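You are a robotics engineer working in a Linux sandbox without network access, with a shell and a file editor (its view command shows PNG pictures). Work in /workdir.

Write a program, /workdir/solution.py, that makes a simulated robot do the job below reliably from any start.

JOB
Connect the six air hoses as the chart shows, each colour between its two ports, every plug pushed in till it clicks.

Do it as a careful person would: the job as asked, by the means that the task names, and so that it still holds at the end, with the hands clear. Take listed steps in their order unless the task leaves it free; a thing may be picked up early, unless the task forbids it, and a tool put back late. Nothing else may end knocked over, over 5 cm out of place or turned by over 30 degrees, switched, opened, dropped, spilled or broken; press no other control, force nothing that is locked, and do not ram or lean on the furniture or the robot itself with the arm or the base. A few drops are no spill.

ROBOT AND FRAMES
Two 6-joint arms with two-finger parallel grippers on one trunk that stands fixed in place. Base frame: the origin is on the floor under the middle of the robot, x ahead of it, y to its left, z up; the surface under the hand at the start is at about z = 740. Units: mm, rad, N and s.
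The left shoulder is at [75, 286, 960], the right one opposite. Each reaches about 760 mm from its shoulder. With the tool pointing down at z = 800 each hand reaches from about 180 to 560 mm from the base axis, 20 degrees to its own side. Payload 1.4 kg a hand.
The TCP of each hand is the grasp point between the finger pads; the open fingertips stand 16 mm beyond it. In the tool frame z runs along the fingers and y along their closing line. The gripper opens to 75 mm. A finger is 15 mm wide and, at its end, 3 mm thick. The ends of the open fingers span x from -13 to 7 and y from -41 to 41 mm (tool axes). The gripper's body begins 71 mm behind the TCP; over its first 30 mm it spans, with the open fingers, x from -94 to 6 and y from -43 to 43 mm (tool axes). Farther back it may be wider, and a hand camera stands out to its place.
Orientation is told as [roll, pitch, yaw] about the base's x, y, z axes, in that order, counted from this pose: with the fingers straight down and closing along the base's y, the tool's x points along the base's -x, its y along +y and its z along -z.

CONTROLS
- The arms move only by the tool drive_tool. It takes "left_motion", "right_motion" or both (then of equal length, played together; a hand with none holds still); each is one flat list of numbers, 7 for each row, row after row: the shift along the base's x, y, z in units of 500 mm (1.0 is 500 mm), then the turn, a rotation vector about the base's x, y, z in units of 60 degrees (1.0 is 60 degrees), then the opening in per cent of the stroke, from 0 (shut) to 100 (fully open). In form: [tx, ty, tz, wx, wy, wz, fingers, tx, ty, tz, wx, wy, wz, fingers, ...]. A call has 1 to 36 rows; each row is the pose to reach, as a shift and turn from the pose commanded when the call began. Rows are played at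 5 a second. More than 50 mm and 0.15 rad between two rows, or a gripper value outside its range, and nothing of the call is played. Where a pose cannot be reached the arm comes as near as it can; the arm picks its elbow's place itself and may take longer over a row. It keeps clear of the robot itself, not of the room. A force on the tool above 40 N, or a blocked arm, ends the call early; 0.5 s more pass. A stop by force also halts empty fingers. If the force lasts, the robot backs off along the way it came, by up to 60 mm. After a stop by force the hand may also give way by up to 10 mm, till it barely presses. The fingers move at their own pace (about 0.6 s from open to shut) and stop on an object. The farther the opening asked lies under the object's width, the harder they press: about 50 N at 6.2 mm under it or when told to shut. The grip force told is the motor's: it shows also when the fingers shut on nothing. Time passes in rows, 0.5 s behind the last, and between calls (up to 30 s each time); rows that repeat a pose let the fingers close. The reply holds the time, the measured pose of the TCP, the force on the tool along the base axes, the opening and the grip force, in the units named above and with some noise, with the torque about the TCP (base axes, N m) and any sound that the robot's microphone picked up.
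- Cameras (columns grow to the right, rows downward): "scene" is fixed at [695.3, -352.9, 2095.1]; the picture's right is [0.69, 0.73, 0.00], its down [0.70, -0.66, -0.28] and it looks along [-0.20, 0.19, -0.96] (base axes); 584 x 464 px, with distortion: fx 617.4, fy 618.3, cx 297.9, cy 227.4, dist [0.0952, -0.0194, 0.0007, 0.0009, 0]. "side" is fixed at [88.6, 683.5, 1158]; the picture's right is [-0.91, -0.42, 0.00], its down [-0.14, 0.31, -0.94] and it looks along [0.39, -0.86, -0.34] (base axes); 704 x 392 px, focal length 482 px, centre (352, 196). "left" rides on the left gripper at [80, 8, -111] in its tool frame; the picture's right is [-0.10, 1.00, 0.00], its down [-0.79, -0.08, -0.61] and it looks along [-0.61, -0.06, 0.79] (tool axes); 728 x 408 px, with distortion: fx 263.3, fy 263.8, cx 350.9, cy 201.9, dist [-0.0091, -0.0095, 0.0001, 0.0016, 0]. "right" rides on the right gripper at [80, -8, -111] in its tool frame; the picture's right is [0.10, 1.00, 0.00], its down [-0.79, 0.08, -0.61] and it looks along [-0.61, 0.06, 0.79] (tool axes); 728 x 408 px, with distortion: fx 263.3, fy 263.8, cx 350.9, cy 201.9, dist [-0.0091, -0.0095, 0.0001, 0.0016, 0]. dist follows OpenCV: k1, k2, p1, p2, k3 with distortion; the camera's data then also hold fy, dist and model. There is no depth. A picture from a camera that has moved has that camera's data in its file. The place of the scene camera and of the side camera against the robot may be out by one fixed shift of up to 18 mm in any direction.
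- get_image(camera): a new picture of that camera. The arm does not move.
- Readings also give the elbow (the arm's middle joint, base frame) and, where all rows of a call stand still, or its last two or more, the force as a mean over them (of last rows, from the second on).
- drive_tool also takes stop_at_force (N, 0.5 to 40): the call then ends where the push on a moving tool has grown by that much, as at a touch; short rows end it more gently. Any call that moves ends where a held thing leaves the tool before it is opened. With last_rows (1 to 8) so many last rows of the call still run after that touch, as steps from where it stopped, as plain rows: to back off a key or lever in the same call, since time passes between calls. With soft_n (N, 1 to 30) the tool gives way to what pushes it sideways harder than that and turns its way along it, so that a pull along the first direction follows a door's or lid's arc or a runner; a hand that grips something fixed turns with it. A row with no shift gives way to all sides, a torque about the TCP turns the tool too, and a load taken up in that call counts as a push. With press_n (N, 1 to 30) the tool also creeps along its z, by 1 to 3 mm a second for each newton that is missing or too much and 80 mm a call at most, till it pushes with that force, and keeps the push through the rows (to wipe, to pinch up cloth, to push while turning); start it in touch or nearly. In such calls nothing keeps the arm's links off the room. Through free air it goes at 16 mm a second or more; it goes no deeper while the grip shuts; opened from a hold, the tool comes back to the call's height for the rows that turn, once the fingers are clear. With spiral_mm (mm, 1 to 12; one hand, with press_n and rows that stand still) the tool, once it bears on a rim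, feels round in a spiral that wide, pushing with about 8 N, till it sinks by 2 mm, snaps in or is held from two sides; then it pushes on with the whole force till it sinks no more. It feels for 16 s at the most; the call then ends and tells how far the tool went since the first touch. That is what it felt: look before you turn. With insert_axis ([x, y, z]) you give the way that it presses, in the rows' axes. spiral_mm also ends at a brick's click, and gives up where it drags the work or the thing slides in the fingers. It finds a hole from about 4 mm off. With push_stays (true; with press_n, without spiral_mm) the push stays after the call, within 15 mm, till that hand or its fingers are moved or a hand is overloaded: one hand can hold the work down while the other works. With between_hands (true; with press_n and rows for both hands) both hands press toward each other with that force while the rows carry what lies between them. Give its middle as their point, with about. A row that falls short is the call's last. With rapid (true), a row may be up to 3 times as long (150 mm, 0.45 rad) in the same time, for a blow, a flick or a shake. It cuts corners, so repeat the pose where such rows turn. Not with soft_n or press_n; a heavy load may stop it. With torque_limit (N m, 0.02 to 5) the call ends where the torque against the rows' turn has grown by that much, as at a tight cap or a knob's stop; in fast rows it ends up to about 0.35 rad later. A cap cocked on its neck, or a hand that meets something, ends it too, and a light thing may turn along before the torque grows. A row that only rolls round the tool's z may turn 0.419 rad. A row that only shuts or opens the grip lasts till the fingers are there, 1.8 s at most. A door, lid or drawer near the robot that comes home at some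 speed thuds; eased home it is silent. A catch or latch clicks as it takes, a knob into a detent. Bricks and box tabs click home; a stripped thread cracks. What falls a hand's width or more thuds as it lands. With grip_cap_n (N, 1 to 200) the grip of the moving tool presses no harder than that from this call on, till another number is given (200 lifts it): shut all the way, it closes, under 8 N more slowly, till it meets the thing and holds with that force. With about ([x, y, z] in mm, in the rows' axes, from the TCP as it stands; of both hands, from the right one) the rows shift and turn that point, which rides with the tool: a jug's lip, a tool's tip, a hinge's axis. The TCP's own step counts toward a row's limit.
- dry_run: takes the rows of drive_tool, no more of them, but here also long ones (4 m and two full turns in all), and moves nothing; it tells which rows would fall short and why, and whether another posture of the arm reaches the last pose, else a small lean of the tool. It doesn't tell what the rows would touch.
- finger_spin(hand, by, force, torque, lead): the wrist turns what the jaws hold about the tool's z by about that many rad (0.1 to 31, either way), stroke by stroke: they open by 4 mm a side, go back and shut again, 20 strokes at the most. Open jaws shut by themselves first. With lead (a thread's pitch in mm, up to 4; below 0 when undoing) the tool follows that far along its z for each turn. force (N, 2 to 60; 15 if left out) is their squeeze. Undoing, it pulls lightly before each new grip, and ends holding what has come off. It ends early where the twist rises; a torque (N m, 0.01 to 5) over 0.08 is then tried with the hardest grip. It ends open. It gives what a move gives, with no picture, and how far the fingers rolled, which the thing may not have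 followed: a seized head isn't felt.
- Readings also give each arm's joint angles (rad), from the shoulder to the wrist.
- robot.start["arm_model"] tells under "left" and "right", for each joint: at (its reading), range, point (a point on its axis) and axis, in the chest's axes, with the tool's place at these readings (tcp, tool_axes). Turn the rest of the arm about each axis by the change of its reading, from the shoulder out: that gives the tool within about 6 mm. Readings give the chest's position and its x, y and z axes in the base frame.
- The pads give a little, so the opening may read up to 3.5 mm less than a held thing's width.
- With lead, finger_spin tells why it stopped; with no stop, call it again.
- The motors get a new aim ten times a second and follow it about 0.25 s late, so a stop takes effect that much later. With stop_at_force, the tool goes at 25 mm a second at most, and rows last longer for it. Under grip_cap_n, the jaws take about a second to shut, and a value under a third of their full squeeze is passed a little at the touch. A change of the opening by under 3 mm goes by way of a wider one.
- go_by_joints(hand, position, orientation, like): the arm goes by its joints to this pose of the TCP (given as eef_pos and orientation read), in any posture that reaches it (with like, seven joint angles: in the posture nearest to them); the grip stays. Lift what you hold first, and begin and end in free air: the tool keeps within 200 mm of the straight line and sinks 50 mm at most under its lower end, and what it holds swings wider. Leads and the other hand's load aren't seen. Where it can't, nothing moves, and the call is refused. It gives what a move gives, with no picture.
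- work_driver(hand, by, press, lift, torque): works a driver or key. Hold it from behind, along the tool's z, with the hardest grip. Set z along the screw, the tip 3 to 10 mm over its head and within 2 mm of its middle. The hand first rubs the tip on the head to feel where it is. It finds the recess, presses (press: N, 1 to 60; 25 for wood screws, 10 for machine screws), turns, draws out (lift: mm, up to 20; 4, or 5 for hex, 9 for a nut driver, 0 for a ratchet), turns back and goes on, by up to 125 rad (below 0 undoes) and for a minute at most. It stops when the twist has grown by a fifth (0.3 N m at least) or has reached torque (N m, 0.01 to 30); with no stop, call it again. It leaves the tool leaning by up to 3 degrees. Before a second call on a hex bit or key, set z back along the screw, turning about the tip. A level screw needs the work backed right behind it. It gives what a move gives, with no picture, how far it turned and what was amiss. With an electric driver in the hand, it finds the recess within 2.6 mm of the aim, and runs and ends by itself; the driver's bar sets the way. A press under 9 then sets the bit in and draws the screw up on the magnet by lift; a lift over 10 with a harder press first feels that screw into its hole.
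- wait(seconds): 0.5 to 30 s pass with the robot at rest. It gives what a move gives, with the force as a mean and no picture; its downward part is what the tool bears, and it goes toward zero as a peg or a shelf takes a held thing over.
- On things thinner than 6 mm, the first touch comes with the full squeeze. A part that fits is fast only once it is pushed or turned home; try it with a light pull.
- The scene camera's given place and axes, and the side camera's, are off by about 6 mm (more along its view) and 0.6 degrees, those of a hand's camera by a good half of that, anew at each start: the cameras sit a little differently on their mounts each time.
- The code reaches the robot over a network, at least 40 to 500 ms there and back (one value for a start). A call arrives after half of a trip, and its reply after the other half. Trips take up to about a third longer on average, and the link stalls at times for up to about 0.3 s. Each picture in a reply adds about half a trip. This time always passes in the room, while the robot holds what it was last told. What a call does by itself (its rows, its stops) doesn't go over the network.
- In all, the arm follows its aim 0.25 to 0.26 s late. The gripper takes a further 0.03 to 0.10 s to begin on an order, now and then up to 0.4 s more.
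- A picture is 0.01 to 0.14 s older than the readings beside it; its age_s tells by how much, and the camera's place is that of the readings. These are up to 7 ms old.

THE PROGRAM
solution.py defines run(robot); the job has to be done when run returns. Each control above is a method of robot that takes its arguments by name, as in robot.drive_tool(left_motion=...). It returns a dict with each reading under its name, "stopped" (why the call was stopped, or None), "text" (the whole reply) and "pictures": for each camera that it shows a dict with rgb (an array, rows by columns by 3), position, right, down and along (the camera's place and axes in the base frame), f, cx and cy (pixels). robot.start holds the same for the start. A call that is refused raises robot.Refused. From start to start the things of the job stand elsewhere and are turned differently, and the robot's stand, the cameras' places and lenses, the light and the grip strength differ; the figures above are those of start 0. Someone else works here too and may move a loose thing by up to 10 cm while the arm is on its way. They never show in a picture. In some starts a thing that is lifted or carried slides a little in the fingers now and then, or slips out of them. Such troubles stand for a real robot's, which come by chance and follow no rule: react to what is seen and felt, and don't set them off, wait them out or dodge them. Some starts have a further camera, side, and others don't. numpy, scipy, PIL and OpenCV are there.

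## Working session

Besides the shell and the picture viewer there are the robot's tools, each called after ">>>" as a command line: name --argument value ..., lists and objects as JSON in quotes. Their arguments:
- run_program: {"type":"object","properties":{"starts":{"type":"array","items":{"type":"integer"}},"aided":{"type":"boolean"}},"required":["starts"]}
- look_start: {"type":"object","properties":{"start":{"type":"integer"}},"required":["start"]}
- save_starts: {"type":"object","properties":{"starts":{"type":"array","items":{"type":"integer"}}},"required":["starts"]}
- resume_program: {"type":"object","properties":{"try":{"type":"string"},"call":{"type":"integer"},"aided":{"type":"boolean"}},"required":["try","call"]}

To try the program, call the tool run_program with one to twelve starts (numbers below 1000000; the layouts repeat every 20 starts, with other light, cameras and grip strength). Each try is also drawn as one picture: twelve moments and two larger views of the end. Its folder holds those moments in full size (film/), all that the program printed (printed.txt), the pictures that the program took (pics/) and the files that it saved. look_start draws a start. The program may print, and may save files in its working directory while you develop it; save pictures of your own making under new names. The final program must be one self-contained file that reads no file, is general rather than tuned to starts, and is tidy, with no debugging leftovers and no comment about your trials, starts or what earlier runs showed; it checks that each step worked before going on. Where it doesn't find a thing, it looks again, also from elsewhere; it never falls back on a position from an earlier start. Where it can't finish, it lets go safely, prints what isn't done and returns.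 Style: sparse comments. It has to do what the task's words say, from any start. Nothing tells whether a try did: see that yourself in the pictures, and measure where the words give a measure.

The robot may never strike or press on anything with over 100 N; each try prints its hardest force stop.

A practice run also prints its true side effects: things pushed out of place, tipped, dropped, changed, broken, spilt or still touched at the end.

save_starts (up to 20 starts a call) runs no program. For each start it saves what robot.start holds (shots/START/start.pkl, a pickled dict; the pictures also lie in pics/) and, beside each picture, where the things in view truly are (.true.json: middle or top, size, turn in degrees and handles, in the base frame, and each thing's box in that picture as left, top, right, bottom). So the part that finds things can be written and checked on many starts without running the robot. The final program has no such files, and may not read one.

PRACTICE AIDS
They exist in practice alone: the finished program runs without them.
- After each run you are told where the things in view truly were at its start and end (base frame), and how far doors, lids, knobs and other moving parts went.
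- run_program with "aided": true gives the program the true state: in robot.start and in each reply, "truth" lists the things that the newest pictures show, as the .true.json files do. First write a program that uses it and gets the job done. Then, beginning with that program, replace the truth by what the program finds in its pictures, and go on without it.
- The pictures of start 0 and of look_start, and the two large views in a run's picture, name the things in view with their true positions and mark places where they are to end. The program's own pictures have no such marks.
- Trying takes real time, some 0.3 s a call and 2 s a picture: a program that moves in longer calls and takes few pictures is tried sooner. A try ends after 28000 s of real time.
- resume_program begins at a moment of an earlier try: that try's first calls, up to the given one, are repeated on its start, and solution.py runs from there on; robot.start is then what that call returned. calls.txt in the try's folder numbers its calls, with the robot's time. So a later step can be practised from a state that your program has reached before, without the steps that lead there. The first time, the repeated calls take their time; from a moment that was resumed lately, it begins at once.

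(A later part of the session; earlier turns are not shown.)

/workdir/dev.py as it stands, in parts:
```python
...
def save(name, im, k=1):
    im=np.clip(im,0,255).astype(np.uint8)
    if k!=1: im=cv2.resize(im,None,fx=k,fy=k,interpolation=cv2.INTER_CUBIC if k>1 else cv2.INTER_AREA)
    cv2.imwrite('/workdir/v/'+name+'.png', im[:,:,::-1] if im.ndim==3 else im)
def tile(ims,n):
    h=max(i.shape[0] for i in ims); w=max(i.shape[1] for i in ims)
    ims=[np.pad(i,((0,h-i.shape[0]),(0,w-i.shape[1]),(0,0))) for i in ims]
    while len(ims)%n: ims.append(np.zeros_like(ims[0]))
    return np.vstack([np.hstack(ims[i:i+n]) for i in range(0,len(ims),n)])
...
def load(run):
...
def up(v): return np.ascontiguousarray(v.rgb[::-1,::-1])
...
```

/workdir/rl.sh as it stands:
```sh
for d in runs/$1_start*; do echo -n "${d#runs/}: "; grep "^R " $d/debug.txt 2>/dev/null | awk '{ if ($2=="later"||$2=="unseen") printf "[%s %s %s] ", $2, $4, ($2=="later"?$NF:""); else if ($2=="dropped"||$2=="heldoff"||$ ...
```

>>> run_program --starts '[83,84,85,86,87,88,89,91,92,94]'

```text
start 83: the program ran to its end; ended at 521 s after 395 calls; force stops 0; side effects: none; picture: runs/019_start83/film.png
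truly, at the start (base frame, mm): red air hose middle [302.0, 180.0, 744.0]; red hose plug middle [416.0, 192.0, 747.0], turned -68.0 degrees; red hose plug middle [383.0, 254.0, 747.0], turned -68.0 degrees; blue air hose middle [304.0, 61.0, 744.0]; blue hose plug middle [409.0, 34.0, 747.0], turned -85.0 degrees; blue hose plug middle [411.0, 103.0, 747.0], turned -85.0 degrees; black air hose middle [304.0, -39.0, 744.0]; black hose plug middle [411.0, -71.0, 747.0], turned -88.0 degrees; black hose plug middle [409.0, -1.0, 747.0], turned -88.0 degrees; blue air hose middle [287.0, -178.0, 744.0]; blue hose plug middle [396.0, -151.0, 747.0], turned -94.0 degrees; blue hose plug middle [391.0, -220.0, 747.0], turned -94.0 degrees; black air hose middle [263.0, -276.0, 744.0]; black hose plug middle [374.0, -258.0, 747.0], turned -99.0 degrees; black hose plug middle [363.0, -327.0, 747.0], turned -99.0 degrees; yellow air hose middle [332.0, -424.0, 744.0]
truly, at the end (base frame, mm): red air hose middle [389.0, 95.0, 774.0]; red hose plug middle [484.0, -10.0, 785.0], turned -91.0 degrees; red hose plug middle [484.0, 200.0, 785.0], turned -89.0 degrees; blue air hose middle [385.0, 46.0, 770.0]; blue hose plug middle [484.0, -46.0, 785.0], turned -91.0 degrees; blue hose plug middle [484.0, 135.0, 785.0], turned -89.0 degrees; black air hose middle [382.0, -14.0, 767.0]; black hose plug middle [484.0, -82.0, 785.0], turned -90.0 degrees; black hose plug middle [484.0, 55.0, 785.0], turned -90.0 degrees; blue air hose middle [391.0, -225.0, 770.0]; blue hose plug middle [484.0, -118.0, 785.0], turned -89.0 degrees; blue hose plug middle [484.0, -334.0, 785.0], turned -92.0 degrees; black air hose middle [380.0, -206.0, 767.0]; black hose plug middle [484.0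, -154.0, 785.0], turned -90.0 degrees; black hose plug middle [484.0, -255.0, 785.0], turned -90.0 degrees; yellow air hose middle [389.0, -294.0, 774.0]

start 84: the program ran to its end; ended at 485 s after 388 calls; force stops 0; side effects: none; picture: runs/019_start84/film.png
truly, at the start (base frame, mm): red air hose middle [334.0, 248.0, 744.0]; red hose plug middle [444.0, 226.0, 747.0], turned -83.0 degrees; red hose plug middle [436.0, 295.0, 747.0], turned -83.0 degrees; blue air hose middle [337.0, 127.0, 744.0]; blue hose plug middle [444.0, 96.0, 747.0], turned -88.0 degrees; blue hose plug middle [442.0, 166.0, 747.0], turned -88.0 degrees; black air hose middle [306.0, -6.0, 744.0]; black hose plug middle [415.0, -32.0, 747.0], turned -86.0 degrees; black hose plug middle [410.0, 37.0, 747.0], turned -86.0 degrees; blue air hose middle [342.0, -115.0, 744.0]; blue hose plug middle [451.0, -87.0, 747.0], turned -94.0 degrees; blue hose plug middle [447.0, -156.0, 747.0], turned -94.0 degrees; black air hose middle [297.0, -203.0, 744.0]; black hose plug middle [409.0, -196.0, 747.0], turned -105.0 degrees; black hose plug middle [391.0, -264.0, 747.0], turned -105.0 degrees; yellow air hose middle [333.0, -332.0, 744.0]
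truly, at the end (base frame, mm): red air hose middle [389.0, 146.0, 775.0]; red hose plug middle [484.0, 40.0, 785.0], turned -91.0 degrees; red hose plug middle [484.0, 250.0, 785.0], turned -89.0 degrees; blue air hose middle [385.0, 95.0, 771.0]; blue hose plug middle [484.0, 4.0, 785.0], turned -91.0 degrees; blue hose plug middle [484.0, 185.0, 785.0], turned -89.0 degrees; black air hose middle [382.0, 36.0, 769.0]; black hose plug middle [484.0, -32.0, 785.0], turned -90.0 degrees; black hose plug middle [484.0, 105.0, 785.0], turned -90.0 degrees; blue air hose middle [391.0, -175.0, 772.0]; blue hose plug middle [484.0, -68.0, 785.0], turned -89.0 degrees; blue hose plug middle [484.0, -284.0, 785.0], turned -92.0 degrees; black air hose middle [380.0, -156.0, 769.0]; black hose plug middle [484.0, -104.0, 785.0], turned -90.0 degrees; black hose plug middle [484.0, -205.0, 785.0], turned -90.0 degrees; yellow air hose middle [389.0, -244.0, 775.0]

start 85: the program ran to its end; ended at 666 s after 429 calls; force stops 0; side effects: none; picture: runs/019_start85/film.png
truly, at the start (base frame, mm): red air hose middle [362.0, 365.0, 744.0]; red hose plug middle [464.0, 319.0, 747.0], turned -96.0 degrees; red hose plug middle [471.0, 389.0, 747.0], turned -96.0 degrees; blue air hose middle [309.0, 222.0, 744.0]; blue hose plug middle [421.0, 213.0, 747.0], turned -76.0 degrees; blue hose plug middle [404.0, 281.0, 747.0], turned -76.0 degrees; black air hose middle [324.0, 101.0, 744.0]; black hose plug middle [431.0, 69.0, 747.0], turned -89.0 degrees; black hose plug middle [429.0, 139.0, 747.0], turned -89.0 degrees; blue air hose middle [335.0, -37.0, 744.0]; blue hose plug middle [431.0, 17.0, 747.0], turned -76.0 degrees; blue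 hose plug middle [448.0, -51.0, 747.0], turned -76.0 degrees; black air hose middle [283.0, -160.0, 744.0]; black hose plug middle [363.0, -80.0, 747.0], turned -63.0 degrees; black hose plug middle [394.0, -142.0, 747.0], turned -63.0 degrees; yellow air hose middle [359.0, -275.0, 744.0]
truly, at the end (base frame, mm): red air hose middle [439.0, 245.0, 775.0]; red hose plug middle [534.0, 140.0, 785.0], turned -91.0 degrees; red hose plug middle [534.0, 350.0, 785.0], turned -89.0 degrees; blue air hose middle [435.0, 195.0, 771.0]; blue hose plug middle [534.0, 104.0, 785.0], turned -91.0 degrees; blue hose plug middle [534.0, 285.0, 785.0], turned -89.0 degrees; black air hose middle [432.0, 137.0, 767.0]; black hose plug middle [534.0, 68.0, 785.0], turned -91.0 degrees; black hose plug middle [534.0, 205.0, 785.0], turned -90.0 degrees; blue air hose middle [442.0, -73.0, 768.0]; blue hose plug middle [534.0, 32.0, 785.0], turned -88.0 degrees; blue hose plug middle [534.0, -185.0, 785.0], turned -91.0 degrees; black air hose middle [441.0, -66.0, 772.0]; black hose plug middle [534.0, -104.0, 785.0], turned -92.0 degrees; black hose plug middle [534.0, -5.0, 785.0], turned -88.0 degrees; yellow air hose middle [439.0, -144.0, 776.0]

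start 86: the program ran to its end; ended at 53 s after 52 calls; force stops 0; side effects: none; picture: runs/019_start86/film.png
truly, at the start (base frame, mm): red air hose middle [367.0, 385.0, 744.0]; red hose plug middle [476.0, 356.0, 747.0], turned -87.0 degrees; red hose plug middle [472.0, 426.0, 747.0], turned -87.0 degrees; blue air hose middle [293.0, 224.0, 744.0]; blue hose plug middle [393.0, 173.0, 747.0], turned -99.0 degrees; blue hose plug middle [403.0, 242.0, 747.0], turned -99.0 degrees; black air hose middle [341.0, 137.0, 744.0]; black hose plug middle [416.0, 65.0, 747.0], turned -126.0 degrees; black hose plug middle [457.0, 122.0, 747.0], turned -126.0 degrees; blue air hose middle [381.0, 48.0, 746.0]; blue hose plug middle [490.0, 54.0, 747.0], turned -103.0 degrees; blue hose plug middle [474.0, -14.0, 747.0], turned -103.0 degrees; black air hose middle [325.0, -145.0, 744.0]; black hose plug middle [431.0, -110.0, 747.0], turned -90.0 degrees; black hose plug middle [432.0, -180.0, 747.0], turned -90.0 degrees; yellow air hose middle [320.0, -279.0, 744.0]
truly, at the end (base frame, mm): red air hose middle [367.0, 385.0, 744.0]; red hose plug middle [476.0, 356.0, 747.0], turned -87.0 degrees; red hose plug middle [472.0, 426.0, 747.0], turned -87.0 degrees; blue air hose middle [293.0, 224.0, 744.0]; blue hose plug middle [393.0, 173.0, 747.0], turned -99.0 degrees; blue hose plug middle [403.0, 242.0, 747.0], turned -99.0 degrees; black air hose middle [341.0, 137.0, 744.0]; black hose plug middle [416.0, 65.0, 747.0], turned -126.0 degrees; black hose plug middle [457.0, 122.0, 747.0], turned -126.0 degrees; blue air hose middle [381.0, 48.0, 746.0]; blue hose plug middle [490.0, 54.0, 747.0], turned -103.0 degrees; blue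 hose plug middle [474.0, -14.0, 747.0], turned -103.0 degrees; black air hose middle [325.0, -145.0, 744.0]; black hose plug middle [431.0, -110.0, 747.0], turned -90.0 degrees; black hose plug middle [432.0, -180.0, 747.0], turned -90.0 degrees; yellow air hose middle [320.0, -279.0, 744.0]
The left hand cannot find the rack.
The left hand cannot find the rack.
Not done: no red plug is in port P.
Not done: no red plug is in port AIR.
Not done: no blue plug is in port A.
Not done: no blue plug is in port OUT.
Not done: no black plug is in port B.
Not done: no black plug is in port IN.
Not done: no blue plug is in port C.
Not done: no blue plug is in port OPEN.
Not done: no black plug is in port D.
Not done: no black plug is in port SHUT.
Not done: no yellow plug is in port V.
Not done: no yellow plug is in port FEED.

start 87: the program ran to its end; ended at 599 s after 423 calls; force stops 0; side effects: none; picture: runs/019_start87/film.png
truly, at the start (base frame, mm): red air hose middle [260.0, 194.0, 743.0]; red hose plug middle [356.0, 234.0, 747.0], turned 97.0 degrees; red hose plug middle [362.0, 215.0, 747.0], turned 118.0 degrees; blue air hose middle [376.0, 206.0, 744.0]; blue hose plug middle [466.0, 138.0, 747.0], turned -109.0 degrees; blue hose plug middle [489.0, 205.0, 747.0], turned -109.0 degrees; black air hose middle [352.0, 56.0, 744.0]; black hose plug middle [442.0, -15.0, 747.0], turned -111.0 degrees; black hose plug middle [462.0, 51.0, 747.0], turned -111.0 degrees; blue air hose middle [354.0, -75.0, 744.0]; blue hose plug middle [465.0, -59.0, 747.0], turned -100.0 degrees; blue hose plug middle [453.0, -128.0, 747.0], turned -100.0 degrees; black air hose middle [337.0, -248.0, 744.0]; black hose plug middle [444.0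, -212.0, 747.0], turned -89.0 degrees; black hose plug middle [444.0, -282.0, 747.0], turned -89.0 degrees; yellow air hose middle [393.0, -394.0, 744.0]
truly, at the end (base frame, mm): red air hose middle [439.0, 144.0, 778.0]; red hose plug middle [534.0, 250.0, 785.0], turned 91.0 degrees; red hose plug middle [534.0, 40.0, 785.0], turned 89.0 degrees; blue air hose middle [435.0, 95.0, 770.0]; blue hose plug middle [534.0, 4.0, 785.0], turned -91.0 degrees; blue hose plug middle [534.0, 185.0, 785.0], turned -89.0 degrees; black air hose middle [433.0, 35.0, 765.0]; black hose plug middle [534.0, -32.0, 785.0], turned -90.0 degrees; black hose plug middle [534.0, 105.0, 785.0], turned -90.0 degrees; blue air hose middle [441.0, -174.0, 771.0]; blue hose plug middle [534.0, -68.0, 785.0], turned -89.0 degrees; blue hose plug middle [534.0, -284.0, 785.0], turned -92.0 degrees; black air hose middle [430.0, -157.0, 767.0]; black hose plug middle [534.0, -104.0, 785.0], turned -89.0 degrees; black hose plug middle [534.0, -205.0, 785.0], turned -90.0 degrees; yellow air hose middle [439.0, -245.0, 774.0]

start 88: the program ran to its end; ended at 532 s after 394 calls; force stops 0; side effects: none; picture: runs/019_start88/film.png
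truly, at the start (base frame, mm): red air hose middle [274.0, 349.0, 743.0]; red hose plug middle [372.0, 294.0, 747.0], turned -101.0 degrees; red hose plug middle [385.0, 363.0, 747.0], turned -101.0 degrees; blue air hose middle [272.0, 225.0, 746.0]; blue hose plug middle [378.0, 206.0, 748.0], turned -82.0 degrees; blue hose plug middle [377.0, 244.0, 747.0], turned -98.0 degrees; black air hose middle [370.0, 193.0, 744.0]; black hose plug middle [477.0, 162.0, 747.0], turned -87.0 degrees; black hose plug middle [476.0, 233.0, 747.0], turned -88.0 degrees; blue air hose middle [332.0, 68.0, 744.0]; blue hose plug middle [444.0, 71.0, 747.0], turned -107.0 degrees; blue hose plug middle [424.0, 4.0, 747.0], turned -107.0 degrees; black air hose middle [316.0, -81.0, 744.0]; black hose plug middle [423.0, -48.0, 747.0], turned -91.0 degrees; black hose plug middle [422.0, -118.0, 747.0], turned -91.0 degrees; yellow air hose middle [328.0, -202.0, 744.0]
truly, at the end (base frame, mm): red air hose middle [439.0, 295.0, 775.0]; red hose plug middle [534.0, 190.0, 785.0], turned -91.0 degrees; red hose plug middle [534.0, 400.0, 785.0], turned -90.0 degrees; blue air hose middle [435.0, 246.0, 771.0]; blue hose plug middle [534.0, 155.0, 785.0], turned -92.0 degrees; blue hose plug middle [534.0, 335.0, 785.0], turned -89.0 degrees; black air hose middle [432.0, 187.0, 767.0]; black hose plug middle [534.0, 118.0, 785.0], turned -91.0 degrees; black hose plug middle [534.0, 255.0, 785.0], turned -90.0 degrees; blue air hose middle [441.0, -27.0, 770.0]; blue hose plug middle [534.0, 81.0, 785.0], turned -88.0 degrees; blue hose plug middle [534.0, -134.0, 785.0], turned -92.0 degrees; black air hose middle [430.0, -7.0, 767.0]; black hose plug middle [534.0,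 46.0, 785.0], turned -90.0 degrees; black hose plug middle [534.0, -55.0, 785.0], turned -90.0 degrees; yellow air hose middle [439.0, -94.0, 775.0]

start 89: the program ran to its end; ended at 600 s after 382 calls; force stops 0; side effects: none; picture: runs/019_start89/film.png
truly, at the start (base frame, mm): red air hose middle [272.0, 281.0, 744.0]; red hose plug middle [364.0, 218.0, 747.0], turned -106.0 degrees; red hose plug middle [383.0, 285.0, 747.0], turned -106.0 degrees; blue air hose middle [296.0, 172.0, 744.0]; blue hose plug middle [379.0, 97.0, 747.0], turned -114.0 degrees; blue hose plug middle [408.0, 160.0, 747.0], turned -114.0 degrees; black air hose middle [306.0, -40.0, 744.0]; black hose plug middle [417.0, -25.0, 747.0], turned -65.0 degrees; black hose plug middle [386.0, 37.0, 747.0], turned -64.0 degrees; blue air hose middle [301.0, -136.0, 744.0]; blue hose plug middle [400.0, -81.0, 747.0], turned -79.0 degrees; blue hose plug middle [412.0, -150.0, 747.0], turned -80.0 degrees; black air hose middle [271.0, -248.0, 744.0]; black hose plug middle [374.0, -203.0, 747.0], turned -84.0 degrees; black hose plug middle [381.0, -273.0, 747.0], turned -84.0 degrees; yellow air hose middle [298.0, -399.0, 744.0]
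truly, at the end (base frame, mm): red air hose middle [389.0, 145.0, 775.0]; red hose plug middle [484.0, 40.0, 785.0], turned -91.0 degrees; red hose plug middle [484.0, 250.0, 785.0], turned -88.0 degrees; blue air hose middle [385.0, 96.0, 771.0]; blue hose plug middle [484.0, 4.0, 785.0], turned -91.0 degrees; blue hose plug middle [484.0, 185.0, 785.0], turned -89.0 degrees; black air hose middle [382.0, 36.0, 768.0]; black hose plug middle [484.0, -32.0, 785.0], turned -90.0 degrees; black hose plug middle [484.0, 105.0, 785.0], turned -90.0 degrees; blue air hose middle [391.0, -175.0, 771.0]; blue hose plug middle [484.0, -68.0, 785.0], turned -89.0 degrees; blue hose plug middle [484.0, -285.0, 785.0], turned -91.0 degrees; black air hose middle [380.0, -156.0, 767.0]; black hose plug middle [484.0, -104.0, 785.0], turned -90.0 degrees; black hose plug middle [484.0, -205.0, 785.0], turned -90.0 degrees; yellow air hose middle [389.0, -244.0, 774.0]

start 91: the program ran to its end; ended at 516 s after 397 calls; force stops 0; side effects: none; picture: runs/019_start91/film.png
truly, at the start (base frame, mm): red air hose middle [272.0, 258.0, 743.0]; red hose plug middle [381.0, 232.0, 747.0], turned -85.0 degrees; red hose plug middle [376.0, 302.0, 747.0], turned -86.0 degrees; blue air hose middle [378.0, 176.0, 744.0]; blue hose plug middle [485.0, 142.0, 747.0], turned -89.0 degrees; blue hose plug middle [484.0, 212.0, 747.0], turned -89.0 degrees; black air hose middle [370.0, -36.0, 744.0]; black hose plug middle [474.0, -4.0, 747.0], turned -54.0 degrees; black hose plug middle [445.0, 48.0, 747.0], turned -59.0 degrees; blue air hose middle [350.0, -142.0, 744.0]; blue hose plug middle [454.0, -151.0, 747.0], turned -112.0 degrees; blue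 hose plug middle [453.0, -181.0, 747.0], turned -96.0 degrees; black air hose middle [260.0, -155.0, 746.0]; black hose plug middle [368.0, -151.0, 747.0], turned -103.0 degrees; black hose plug middle [363.0, -184.0, 747.0], turned -90.0 degrees; yellow air hose middle [334.0, -271.0, 744.0]
truly, at the end (base frame, mm): red air hose middle [439.0, 145.0, 774.0]; red hose plug middle [534.0, 40.0, 785.0], turned -91.0 degrees; red hose plug middle [534.0, 250.0, 785.0], turned -90.0 degrees; blue air hose middle [435.0, 95.0, 771.0]; blue hose plug middle [534.0, 4.0, 785.0], turned -91.0 degrees; blue hose plug middle [534.0, 185.0, 785.0], turned -89.0 degrees; black air hose middle [432.0, 37.0, 768.0]; black hose plug middle [534.0, -32.0, 785.0], turned -91.0 degrees; black hose plug middle [534.0, 105.0, 785.0], turned -90.0 degrees; blue air hose middle [445.0, -167.0, 771.0]; blue hose plug middle [534.0, -68.0, 785.0], turned -89.0 degrees; blue hose plug middle [534.0, -284.0, 785.0], turned -93.0 degrees; black air hose middle [430.0, -159.0, 767.0]; black hose plug middle [534.0, -104.0, 785.0], turned -90.0 degrees; black hose plug middle [534.0, -205.0, 784.0], turned -89.0 degrees; yellow air hose middle [440.0, -244.0, 772.0]

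start 92: the program ran to its end; ended at 653 s after 409 calls; force stops 0; side effects: none; picture: runs/019_start92/film.png
truly, at the start (base frame, mm): red air hose middle [310.0, 292.0, 744.0]; red hose plug middle [417.0, 259.0, 747.0], turned -89.0 degrees; red hose plug middle [416.0, 329.0, 747.0], turned -89.0 degrees; blue air hose middle [279.0, 67.0, 749.0]; blue hose plug middle [388.0, 85.0, 748.0], turned -59.0 degrees; blue hose plug middle [349.0, 164.0, 748.0], turned -50.0 degrees; black air hose middle [318.0, 62.0, 747.0]; black hose plug middle [390.0, -26.0, 747.0], turned -125.0 degrees; black hose plug middle [425.0, 35.0, 747.0], turned -123.0 degrees; blue air hose middle [333.0, -122.0, 744.0]; blue hose plug middle [444.0, -100.0, 747.0], turned -97.0 degrees; blue hose plug middle [435.0, -169.0, 747.0], turned -97.0 degrees; black air hose middle [332.0, -221.0, 744.0]; black hose plug middle [444.0, -207.0, 747.0], turned -101.0 degrees; black hose plug middle [430.0, -276.0, 747.0], turned -101.0 degrees; yellow air hose middle [283.0, -393.0, 744.0]
truly, at the end (base frame, mm): red air hose middle [390.0, 145.0, 770.0]; red hose plug middle [484.0, 40.0, 785.0], turned -91.0 degrees; red hose plug middle [484.0, 250.0, 785.0], turned -90.0 degrees; blue air hose middle [387.0, 81.0, 769.0]; blue hose plug middle [484.0, 4.0, 785.0], turned -90.0 degrees; blue hose plug middle [484.0, 184.0, 785.0], turned -87.0 degrees; black air hose middle [385.0, 56.0, 766.0]; black hose plug middle [484.0, -31.0, 785.0], turned -92.0 degrees; black hose plug middle [484.0, 105.0, 785.0], turned -90.0 degrees; blue air hose middle [390.0, -175.0, 772.0]; blue hose plug middle [484.0, -69.0, 785.0], turned -88.0 degrees; blue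 hose plug middle [484.0, -284.0, 785.0], turned -92.0 degrees; black air hose middle [380.0, -154.0, 766.0]; black hose plug middle [484.0, -104.0, 785.0], turned -90.0 degrees; black hose plug middle [484.0, -205.0, 785.0], turned -90.0 degrees; yellow air hose middle [389.0, -244.0, 773.0]

start 94: the program ran to its end; ended at 613 s after 423 calls; force stops 0; side effects: none; picture: runs/019_start94/film.png
truly, at the start (base frame, mm): red air hose middle [308.0, 344.0, 749.0]; red hose plug middle [416.0, 362.0, 748.0], turned -61.0 degrees; red hose plug middle [392.0, 418.0, 747.0], turned -66.0 degrees; blue air hose middle [314.0, 321.0, 744.0]; blue hose plug middle [382.0, 233.0, 747.0], turned -122.0 degrees; blue hose plug middle [428.0, 297.0, 747.0], turned -119.0 degrees; black air hose middle [332.0, 116.0, 744.0]; black hose plug middle [442.0, 111.0, 747.0], turned -74.0 degrees; black hose plug middle [427.0, 176.0, 747.0], turned -76.0 degrees; blue air hose middle [301.0, 11.0, 746.0]; blue hose plug middle [404.0, 16.0, 747.0], turned 103.0 degrees; blue hose plug middle [397.0, -19.0, 749.0], turned 61.0 degrees; black air hose middle [321.0, -138.0, 749.0]; black hose plug middle [383.0, -44.0, 748.0], turned -54.0 degrees; black hose plug middle [435.0, -110.0, 747.0], turned -59.0 degrees; yellow air hose middle [338.0, -132.0, 744.0]
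truly, at the end (base frame, mm): red air hose middle [389.0, 295.0, 774.0]; red hose plug middle [484.0, 190.0, 785.0], turned -91.0 degrees; red hose plug middle [484.0, 400.0, 785.0], turned -89.0 degrees; blue air hose middle [385.0, 245.0, 770.0]; blue hose plug middle [484.0, 154.0, 785.0], turned -91.0 degrees; blue hose plug middle [484.0, 335.0, 785.0], turned -89.0 degrees; black air hose middle [382.0, 186.0, 768.0]; black hose plug middle [484.0, 118.0, 785.0], turned -90.0 degrees; black hose plug middle [484.0, 255.0, 785.0], turned -90.0 degrees; blue air hose middle [390.0, -26.0, 778.0]; blue hose plug middle [484.0, -134.0, 785.0], turned 88.0 degrees; blue hose plug middle [484.0, 82.0, 785.0], turned 91.0 degrees; black air hose middle [380.0, -6.0, 767.0]; black hose plug middle [484.0, 46.0, 785.0], turned -90.0 degrees; black hose plug middle [484.0, -55.0, 785.0], turned -89.0 degrees; yellow air hose middle [389.0, -95.0, 775.0]
```

```bash
cd /workdir && bash rl.sh 019; grep -E "look|fingers" runs/019_start86/debug.txt | cut -c1-170 | head -14; python - <<'EOF'
from dev import *
V=load('019_start86')
L=[i for i,v in enumerate(V) if v.log['side']=='left']
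save('a',tile([up(V[i]) for i in [0]+L[:3]],2))
EOF
```

```text
019_start83: OUT:0.0 A:2.8 B:0.0 IN:0.0 C:0.3 OPEN:3.7 P:0.9 AIR:-0.0 SHUT:0.0 D:0.0 V:0.0 FEED:2.1 
019_start84: OUT:0.0 A:0.0 B:0.1 IN:0.0 C:0.0 OPEN:0.1 P:0.0 AIR:4.7 SHUT:1.8 D:0.0 V:0.0 FEED:2.5 
019_start85: OUT:0.0 A:0.1 B:-0.0 IN:2.9 C:0.0 OPEN:0.0 P:1.3 AIR:2.0 D:0.0 mv-SHUT:11.5@514 SHUT:12.6 V:0.0 FEED:3.5 
019_start86: 
019_start87: SHUT:0.0 D:0.0 C:0.0 OPEN:0.0 B:0.0 IN:0.0 A:-0.0 OUT:0.0 [later 'P', 10.1] V:0.0 FEED:6.9 mv-P:9.4@502 P:-0.0 AIR:0.0 
019_start88: OPEN:0.0 C:0.9 SHUT:0.0 D:0.0 IN:0.0 B:0.1 OUT:0.1 A:7.3 P:0.0 AIR:1.1 V:1.0 FEED:2.3 
019_start89: OUT:0.0 A:0.0 B:0.0 IN:0.0 C:0.0 OPEN:0.0 SHUT:0.0 D:0.0 P:0.7 AIR:0.4 V:0.0 FEED:-0.0 
019_start91: IN:0.3 B:0.2 C:0.2 OPEN:1.1 FEED:0.0 V:-0.0 D:1.3 SHUT:4.6 A:0.9 OUT:1.1 P:0.3 AIR:0.0 
019_start92: C:0.0 OPEN:1.5 OUT:0.1 A:0.3 IN:0.0 B:1.7 P:0.0!@364 P:0.0 AIR:1.4 D:0.0 SHUT:3.9 V:0.0 FEED:0.2 
019_start94: OUT:0.0 A:8.1 B:0.0 IN:0.0 SHUT:0.3 D:3.4?@279 mv-D:7.5@322 D:0.4 FEED:0.0 V:0.1 OPEN:0.0 C:1.2 P:0.1 AIR:0.6 
  look 0 call 4 right marks 39 tcp [-166.08 -173.83  155.94] [ -0.49 -15.99   1.05] slack [-0.   -0.    0.03] [-0.    0.01  0.  ] cpu 1.1
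  look 1 call 6 right marks 31 tcp [-150.17 -330.49  150.87] [-0.36 -0.6  -0.53] slack [ 0.05 -0.17  0.1 ] [-0.   -0.01 -0.11] cpu 0.1
  look 2 call 8 right marks 34 tcp [-150.15 -330.48  151.58] [-0.4  -0.29 -0.46] slack [ 0.1  -0.12  0.15] [-0.   -0.01 -0.12] cpu 0.1
 fingers 2 [  79.81   -8.96 -105.14] [  79.89   -7.58 -110.22]
  look 3 call 10 right marks 35 tcp [-130.24 -254.46  160.09] [-0.03 -0.26  0.54] slack [-0.11  0.27  0.21] [0.02 0.01 0.03] cpu 0.1
  look 4 call 12 right marks 29 tcp [-228.66 -228.15  174.83] [-0.17  0.52  0.29] slack [-0.17  0.25 -0.02] [0.   0.06 0.04] cpu 0.2
  look 5 call 14 right marks 25 tcp [-226.41  -85.23  175.58] [ 0.32 -0.43  0.33] slack [ 0.09  0.01 -0.07] [-0.03 -0.07  0.03] cpu 0.2
  look 6 call 16 right marks 36 tcp [-127.11 -112.23  160.39] [ 0.04 -0.33 -0.49] slack [ 0.42 -0.43  0.06] [-0.06 -0.1  -0.16] cpu 0.2
  look 7 call 19 left marks None tcp [-296.86  273.29   97.  ] [  4.56   2.27 -22.71] slack [0. 0. 0.] [0. 0. 0.] cpu 0.9
  look 8 call 21 left marks None tcp [-296.87  273.3    96.99] [  4.56   2.27 -22.71] slack [0. 0. 0.] [0. 0. 0.] cpu 0.8
  look 9 call 23 left marks None tcp [-288.62  435.54   90.06] [  3.01   8.49 -21.23] slack [0. 0. 0.] [0. 0. 0.] cpu 0.6
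  look 10 call 25 left marks None tcp [-266.77  316.49  118.93] [  0.27  15.62 -22.1 ] slack [0. 0. 0.] [0. 0. 0.] cpu 0.7
  look 11 call 30 right marks 40 tcp [-165.24 -171.9   161.1 ] [ -0.7  -15.96   1.12] slack [0.04 0.21 0.06] [0.01 0.04 0.11] cpu 0.3
  look 12 call 32 right marks 29 tcp [-148.33 -331.01  150.53] [-0.26 -0.4  -0.29] slack [ 0.09  0.11 -0.3 ] [-0.03 -0.11  0.03] cpu 0.2
```

View /workdir/v/a.png

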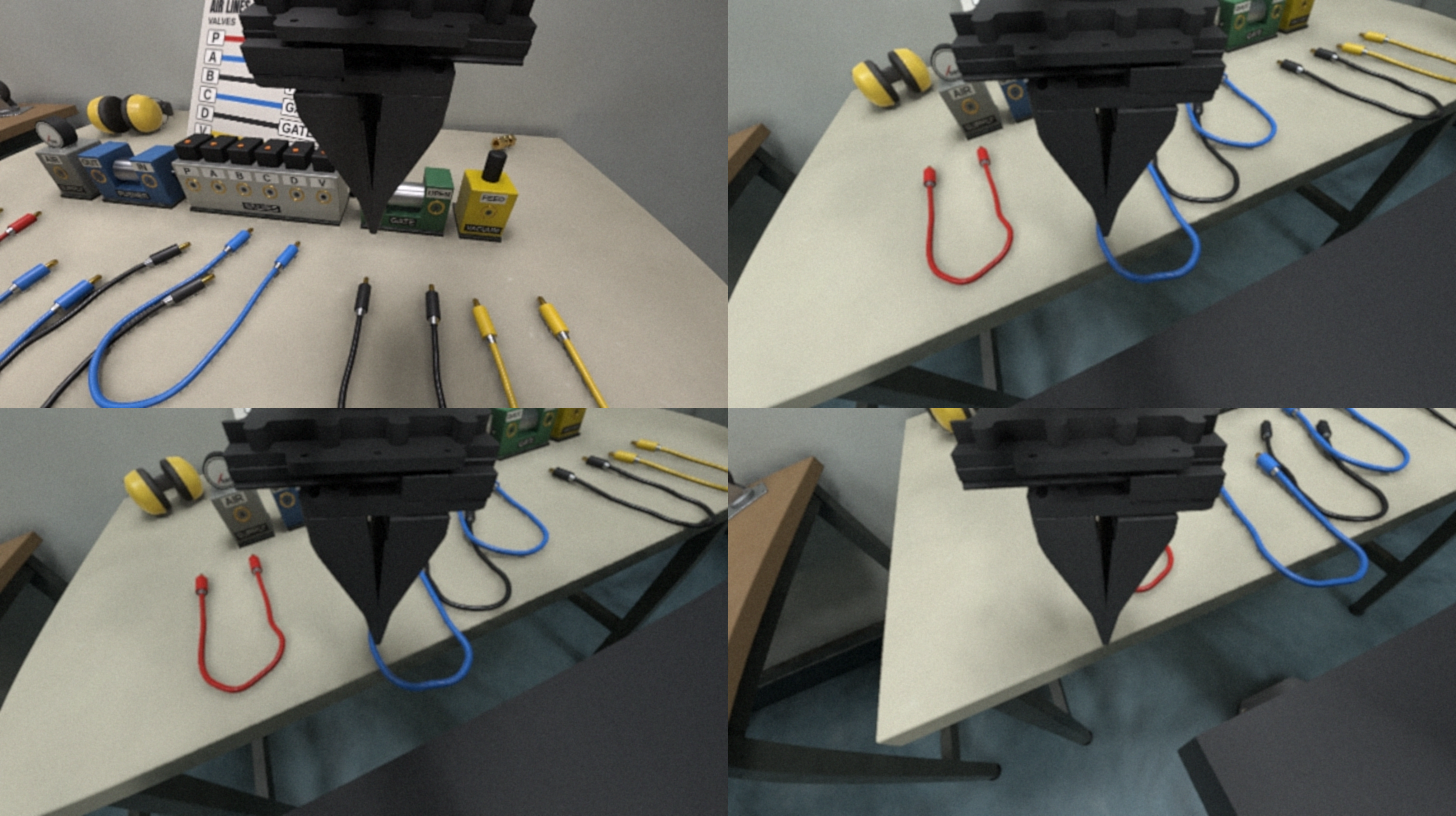

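```bash
cd /workdir; grep -n drive runs/019_start86/debug.txt | head -20; head -30 runs/019_start86/printed.txt; head -20 runs/019_start86/calls.txt
```

```text
1:  drive call 1 t=2.0 right at [-193.8 -352.   261.3] [-0.63 -0.11 -0.23] lag [-1.2  2.  -1.3] [0.63 0.11 0.23] F [-3.   1.  -1.8] w 75.1 0.1 {'step': 48}  
2:  drive call 2 t=3.0 left at [-296.   276.4   97.4] [  4.58   2.12 -21.6 ] lag [101.   73.6 162.6] [-4.93 -1.23 21.67] F [ 5.9 -0.5 -4.3] w 75.1 0.0 {'step': 48}  ["left hand out of reach, approached as far as the arm can: row 2 (row 2: the arm would meet the robot's body; short by 17.0 mm and 0.0 rad)"]
3:  drive call 3 t=5.0 right at [-148.5 -120.3  161.1] [  0.11 -17.48   0.4 ] lag [ 3.5  0.3 -1.1] [-0.11 -0.53 -0.44] F [-1.8 -1.8 -1.3] w 0.0 33.1 {'opening': 0}  
5:  drive call 5 t=7.7 right at [-150.21 -328.85  150.88] [-0.51 -0.69 -0.15] lag [ 0.19 -1.19 -0.93] [0.51 0.68 0.19] F [-0.4  0.4  0.6] w 75.1 0.0 {'opening': 75.0}  
7:  drive call 7 t=9.4 right at [-150.21 -330.72  151.42] [-0.35 -0.29 -0.4 ] lag [ 0.19 -0.89 -1.33] [0.45 0.34 0.18] F [-2.5  0.7 -0.3] w 35.1 0.0 {'opening': 35, 'hold': 1}  
10:  drive call 9 t=10.7 right at [-130.22 -255.76  159.86] [-0.08 -0.22  0.32] lag [0.2  0.74 0.14] [ 0.09  0.22 -0.32] F [-3.8 -0.1 -1.2] w 0.0 38.6 {'opening': 0, 'step': 48}  
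12:  drive call 11 t=12.3 right at [-228.41 -228.65  175.15] [-0.17  0.38  0.27] lag [ 0.44 -1.39 -0.13] [ 0.17 -0.38 -0.28] F [2.5 1.1 0.1] w 0.0 39.0 {'opening': 0, 'step': 48}  
14:  drive call 13 t=14.0 right at [-227.15  -85.48  175.55] [ 0.34 -0.25  0.25] lag [-0.85  0.43 -0.57] [-0.33  0.26 -0.27] F [-3.2 -2.8 -1. ] w 0.0 38.0 {'opening': 0, 'step': 48}  
16:  drive call 15 t=15.6 right at [-128.46 -111.17  160.37] [ 0.13 -0.3  -0.27] lag [-1.56  1.21 -0.41] [-0.12  0.3   0.28] F [-4.4 -2.4 -0.5] w 0.0 38.5 {'opening': 0, 'step': 48}  
18:  drive call 17 t=17.9 right at [-211.7  -400.73  262.98] [ 0.26  1.43 -0.01] lag [2.  0.4 0.4] [ 0.29 -0.    0.11] F [-2.3  0.7 -2.2] w 0.0 38.6 {'step': 48}  
19:  drive call 18 t=18.7 left at [-296.8  273.4   97.1] [  4.53   2.29 -22.69] lag [ 151.8 -153.4   62.9] [ -8.46 -19.12  21.82] F [ 5.2 -0.1 -0.1] w 0.0 32.4 {'opening': 0}  ["left hand out of reach, approached as far as the arm can: row 1 (row 1: the arm would meet the robot's body; short by 31.0 mm and 0.035 rad)"]
21:  drive call 20 t=20.6 left at [-296.9  273.5   97.1] [  4.58   2.29 -22.69] lag [ 121.9 -233.5   72.9] [ -8.91 -21.08  21.68] F [ 5.3  0.8 -0.6] w 0.0 33.3 {'opening': 0}  ["left hand out of reach, approached as far as the arm can: row 1 (row 1: the arm would meet the robot's body; short by 29.0 mm and 0.017 rad)"]
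23:  drive call 22 t=23.2 left at [-289.7  435.6   90.3] [  2.98   8.48 -21.2 ] lag [ 144.7 -235.6   69.7] [ -7.86 -25.61  20.57] F [-0.8 -1.  -0.5] w 0.0 33.2 {'opening': 0}  
25:  drive call 24 t=25.3 left at [-267.1  316.9  118.6] [  0.17  15.58 -22.12] lag [ 142.1 -236.9   71.4] [ -5.11 -25.23  21.76] F [-2.   0.1  0.1] w 0.0 33.2 {'opening': 0}  
28:  drive call 26 t=27.0 right at [-211.3  -401.23  263.76] [ 0.26  1.31 -0.01] lag [ 1.6  0.9 -0.4] [0.29 0.11 0.11] F [ 0.2 -0.5 -0.9] w 0.0 38.7 {'step': 48}  
29:  drive call 27 t=29.0 left at [-414.7  523.4   83.2] [ -8.71  36.38 -45.09] lag [ 219.7 -173.4  176.8] [ -6.29 -37.58  40.7 ] F [0.4 1.1 0.7] w 0.0 33.2 {'step': 48}  ["left hand out of reach, approached as far as the arm can: row 7 (row 7: the arm would meet the robot's body; short by 36.0 mm and 0.07 rad)"]
30:  drive call 28 t=29.9 left at [-414.7  523.3   83.2] [ -8.71  36.38 -45.09] lag [ 219.7 -173.3  176.8] [ -6.29 -37.58  40.7 ] F [1.4 1.7 0.6] w 0.0 32.4 {'step': 48}  ["left hand out of reach, approached as far as the arm can: row 1 (row 1: the arm would meet the robot's body; short by 42.0 mm and 0.122 rad)"]
31:  drive call 29 t=31.9 right at [-164.72 -173.39  161.4 ] [ -0.86 -16.14   0.8 ] lag [ 1.8  0.2 -1. ] [ 0.11 -0.41 -0.37] F [-2.2 -1.4 -0.4] w 0.0 38.9 {'opening': 0}  
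33:  drive call 31 t=34.1 right at [-148.75 -330.4   150.5 ] [-0.23 -0.38 -0.05] lag [-1.33  0.5  -0.56] [0.24 0.37 0.08] F [-3.1 -0.1 -0.1] w 74.8 0.1 {'opening': 75.0}  
35:  drive call 33 t=35.7 right at [-147.93 -330.94  150.57] [-0.29 -0.31 -0.24] lag [-1.63  0.8  -0.86] [0.24 0.09 0.2 ] F [-2.6  0.2 -0.6] w 34.8 0.1 {'opening': 35, 'hold': 1}  
The left hand cannot find the rack.
The left hand cannot find the rack.
Not done: no red plug is in port P.
Not done: no red plug is in port AIR.
Not done: no blue plug is in port A.
Not done: no blue plug is in port OUT.
Not done: no black plug is in port B.
Not done: no black plug is in port IN.
Not done: no blue plug is in port C.
Not done: no blue plug is in port OPEN.
Not done: no black plug is in port D.
Not done: no black plug is in port SHUT.
Not done: no yellow plug is in port V.
Not done: no yellow plug is in port FEED.
1 2.0 s drive_tool
2 3.0 s drive_tool
3 5.0 s drive_tool
4 5.2 s get_image
5 7.7 s drive_tool
6 7.8 s get_image
7 9.4 s drive_tool
8 9.6 s get_image
9 10.7 s drive_tool
10 10.9 s get_image
11 12.3 s drive_tool
12 12.4 s get_image
13 14.0 s drive_tool
14 14.1 s get_image
15 15.6 s drive_tool
16 15.7 s get_image
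17 17.9 s drive_tool
18 18.7 s drive_tool
19 18.9 s get_image
20 20.6 s drive_tool
```

```bash
cd /workdir; cat src/d_hand.py
```

```text
RACK_GUESS = np.array([525., 0, 740])
STROKE, TRUNK_X = 75., 168.
CAMERA_BACK = np.array([[104, -35, -111], [104, 35, -111]])
STIFFNESS = np.array([240, 240, 240, 26, 15, 15]) * 1e3
SLACK = np.array([.8, .8, 1.3, .002, .004, .002])


def attitude(pitch, yaw=0., roll=0.):
    """Tool axes with the fingers leaning forward by pitch; degrees."""
    return rot(np.radians(yaw) * EZ) @ rot(np.radians(roll) * EX) @ rot(-np.radians(pitch) * EY) @ DOWN


class Arm:
    """The chain of one arm's joints, in the base frame."""

    def __init__(self, model, chest):
        self.turning = [any(axis) for axis in model['axis']]
        self.axes, self.pivots, self.rest, self.limits = (np.array(model[k], float)[self.turning]
                                                          for k in ('axis', 'point', 'at', 'range'))
        self.tcp, self.tool_axes, self.chest = np.array(model['tcp']), np.array(model['tool_axes']).T, np.array(chest)

    def chain(self, angles):
        """The tool's place and axes, and its shift and turn for a turn of each joint."""
        R, t, axes, pivots = np.eye(3), self.chest, [], []
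        for axis, pivot, step in zip(self.axes, self.pivots, rot(self.axes * (angles - self.rest)[:, None])):
            axes.append(R @ axis)
            pivots.append(R @ pivot + t)
            R = R @ step
            t = pivots[-1] - R @ pivot
        p = R @ self.tcp + t
        return p, R @ self.tool_axes, np.c_[np.cross(axes, p - pivots), axes].T

    def solve(self, angles, shift, turn):
        """Joint angles that shift and turn the tool so from the given ones, and by how much they miss."""
        p, R, J = self.chain(angles)
        goal, weight = (p + shift, turn @ R), np.r_[1, 1, 1, 200, 200, 200]
        for _ in range(40):
            miss = np.r_[goal[0] - p, turn_of(goal[1] @ R.T)] * weight
            if np.linalg.norm(miss) < .1:
                break
            A = J * weight[:, None]
            step = np.linalg.solve(A.T @ A + 200 * np.eye(6), A.T @ miss)
            angles = np.clip(angles + step * min(1, .3 / abs(step).max()), *(self.limits + [.05, -.05]).T)
            p, R, J = self.chain(angles)
        return angles, np.linalg.norm(miss)


class Hand:
    """One arm with its camera. A Kalman filter learns from each picture how far its readings are off."""

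    def __init__(self, robot, side, rack):
        self.robot, self.side, self.rack = robot, side, rack
        self.sign = 1 if side == 'left' else -1
        self.reply = robot.start
        self.arm = Arm(robot.start['arm_model'][side], robot.start['chest position'])
        self.aim = self.read()
        self.opening = STROKE
        self.snapped = self.popped = False
        view = View(robot.start['pictures'][side])
        self.told_mount = self.aim[1].T @ (view.p - self.aim[0])
        self.mount_axes = self.aim[1].T @ view.R
        self.mount = self.told_mount.copy()
        # rack origin, joint offsets, sag, camera seat (shift, turn) and the slack of the present pose
        self.error = np.zeros(24)
        self.spread = np.diag(np.r_[40, 120, 3, [.025] * 6, [.02] * 3, [3.] * 3, [.006] * 3, SLACK] ** 2)
        self.seen_from = self.aim[0]
        self.lost = True

    def read(self):
        return (np.array(self.reply[self.side + '_eef_pos'], float),
                Rotation.from_euler('xyz', self.reply[self.side + '_orientation']).as_matrix() @ DOWN)

    @property
    def angles(self):
        return np.array(self.reply[self.side + '_joint angles'], float)[self.arm.turning]

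    @property
    def width(self):
        return self.reply[self.side + '_gripper_width']

    @property
    def force(self):
        return np.array(self.reply[self.side + '_contact_force'], float)

    def slopes(self, angles):
        """How the camera's shift and turn depend on the error terms."""
        _, R, J = self.arm.chain(angles)
        J[:3] -= skew(R @ self.told_mount) @ J[3:]
        return np.c_[np.eye(6)[:, :3], J, (J * -J[2] / 300)[:, 1:4], np.kron(np.eye(2), R), np.eye(6)]

    def true_pose(self, p, R, angles):
        d = self.slopes(angles) @ self.error
        axes = rot(d[3:]) @ R
        return p + R @ self.told_mount - RACK_GUESS + d[:3] - axes @ self.mount, axes

    def pose(self):
        """Where the tool truly is, as well as that is known."""
        return self.true_pose(*self.read(), self.angles)

    def reading_for(self, p, R):
        """The reading at which the tool would truly have this pose, and by how much the arm falls short."""
        (aim_p, aim_R), angles, short = self.read(), self.angles, 0.
        for last in (False, True):
            true_p, true_R = self.true_pose(aim_p, aim_R, angles)
            aim_p, aim_R = aim_p + p - true_p, R @ true_R.T @ aim_R
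            if not last:
                angles, short = self.arm.solve(angles, p - true_p, R @ true_R.T)
        return (aim_p, aim_R), short

    def reaches(self, p, R, spare=8.):
        outward = unit((p + RACK_GUESS - self.arm.pivots[1] - self.arm.chest) * [1, 1, 0])
        (aim, axes), short = self.reading_for(p + spare * outward, R)
        camera = aim - spare * outward + CAMERA_BACK @ axes.T
        return short < 1 and ((camera[:, 0] > TRUNK_X) | (abs(camera[:, 1]) > 280)).all()

    def loosen(self, share):
        keep = np.r_[np.ones(18), np.full(6, np.sqrt(1 - share))]
        self.error *= keep
        self.spread = self.spread * np.outer(keep, keep) + np.diag(np.r_[np.zeros(18), share * SLACK ** 2])

    def look(self):
        """A picture, placed in the rack frame, with the tool's pose as tcp and axes."""
        view = View(self.robot.get_image(camera=self.side)['pictures'][self.side])
        here = self.read()[0]
        self.loosen(min(1, .15 + np.linalg.norm(here - self.seen_from) / 100))
        self.seen_from = here
        J = self.slopes(self.angles)
        d, doubt = J @ self.error, J @ self.spread @ J.T
        p0, R0 = view.p, view.R = view.p - RACK_GUESS + d[:3], rot(d[3:]) @ view.R
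        rough = np.sqrt(doubt[3:, 3:].trace()) > .012
        known = self.rack.locate(view, doubt, 190 if self.lost else 25 if rough else 4)
        if known is None and not self.lost and not rough:
            known = self.rack.locate(view, doubt, 25)
        if known is not None:
            gain = self.spread @ J.T @ np.linalg.inv(doubt)
            self.error += gain @ np.r_[view.p - p0, turn_of(view.R @ R0.T)]
            self.spread -= gain @ (doubt - np.linalg.inv(np.linalg.inv(doubt) + known)) @ gain.T
            self.lost = False
        view.placed = known is not None
        view.axes = view.R @ self.mount_axes.T
        view.tcp = view.p - view.axes @ self.mount
        view.width = self.width
        return paint_colours(view)

    def drive(self, aims, opening=None, step=40., hold=0, **options):
        """Plays rows through the aims, which are poses in the readings' terms; False if it was stopped."""
        if opening is not None:
            self.opening = opening
        path, (p0, R0) = [], self.aim
        for p, R in aims:
            turn = turn_of(R @ R0.T)
            count = max(1, int(np.ceil(max(np.linalg.norm(p - p0) / step, np.linalg.norm(turn) / .13))))
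            path += [(p0 + (p - p0) * k / count, rot(turn * k / count) @ R0) for k in range(1, count + 1)]
            p0, R0 = p, R
        path += path[-1:] * hold
        for first in range(0, len(path), 36):
            rows = [np.r_[(p - self.aim[0]) / 500, turn_of(R @ self.aim[1].T) * 3 / np.pi, self.opening / STROKE * 100]
                    for p, R in path[first:first + 36]]
            self.reply = self.robot.drive_tool(**{self.side + '_motion': np.ravel(rows).tolist()}, **options)
            self.aim = path[first + len(rows) - 1]
            heard = ' '.join(line for line in self.reply['text'].splitlines() if line.startswith('heard'))
            self.snapped |= 'snap' in heard or 'click' in heard
            self.popped |= 'pop' in heard
            if self.reply['stopped']:
                self.aim = self.read()
                return False
        return True

    def lag(self):
        p, R = self.read()
        return np.r_[self.aim[0] - p, turn_of(self.aim[1] @ R.T)]

    def go(self, *poses, **options):
        return self.drive([self.reading_for(p, R)[0] for p, R in poses], **options)

    def fly(self, *poses, **options):
        """Goes through free air, where a large lag can only mean that the aim was lost track of."""
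        for _ in range(3):
            arrived = self.go(*poses, **options)
            if arrived and np.linalg.norm(self.lag() * [1, 1, 1, 200, 200, 200]) < 10:
                return True
            self.aim, poses = self.read(), poses[-1:]
        return False

    def steered(self, p, R):
        """The aim that brings the tool to a near pose if it goes on trailing as it does now."""
        true_p, true_R = self.pose()
        return self.aim[0] + p - true_p, R @ true_R.T @ self.aim[1]

    def steer(self, p, R, step=6., **options):
        return self.drive([self.steered(p, R)], step=step, **options)

    def shift(self, by, **options):
        return self.drive([(self.aim[0] + by, self.aim[1])], **options)

    def grip(self, opening):
        return self.drive([self.aim], opening=opening, hold=1)

    def loaded(self, aim, force, at):
        """The aim that keeps the soft arm at the given one while a point of the tool pushes with force."""
        _, R, J = self.arm.chain(self.angles)
        give = J @ (J.T @ np.r_[force, np.cross(R @ at, force)] / STIFFNESS)
        return aim[0] + give[:3], rot(give[3:]) @ aim[1]

    def push(self, aim):
        """Pushes ahead. The robot may drop an aim that leads very far, which shows as the force going."""
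        if not self.drive([aim], step=5):
            return False
        here = self.read()
        if np.linalg.norm(self.lag()[:3]) > 85 and self.drive([self.aim]) and self.force[0] > -10:
            print('R dropped aim')  # dbg
            self.aim = here
        return True

    def gauge_fingers(self, views):
        """Finds the camera's seat on the hand from where the fingertips show."""
        tips = [(view, side, uv) for view in views for side, uv in finger_tips(view, self.mount)]
        if len(tips) < 3 or np.ptp([side * view.width / 2 for view, side, _ in tips]) < 50:
            return False

        def misses(mount):
            return np.ravel([view.pixels(((FINGER_TIP + [0, view.width / 2, 0]) * [1, side, 1] - mount) @ self.mount_axes) - uv
                             for view, side, uv in tips])

        fit = least_squares(lambda m: np.r_[misses(m), (m - self.told_mount) / 15], self.mount, loss='soft_l1', f_scale=.4)
        if np.sort(abs(misses(fit.x)))[max(5, len(tips) * 3 // 2 - 1)] > 1.:
            return False
        self.mount = fit.x
        return True
```

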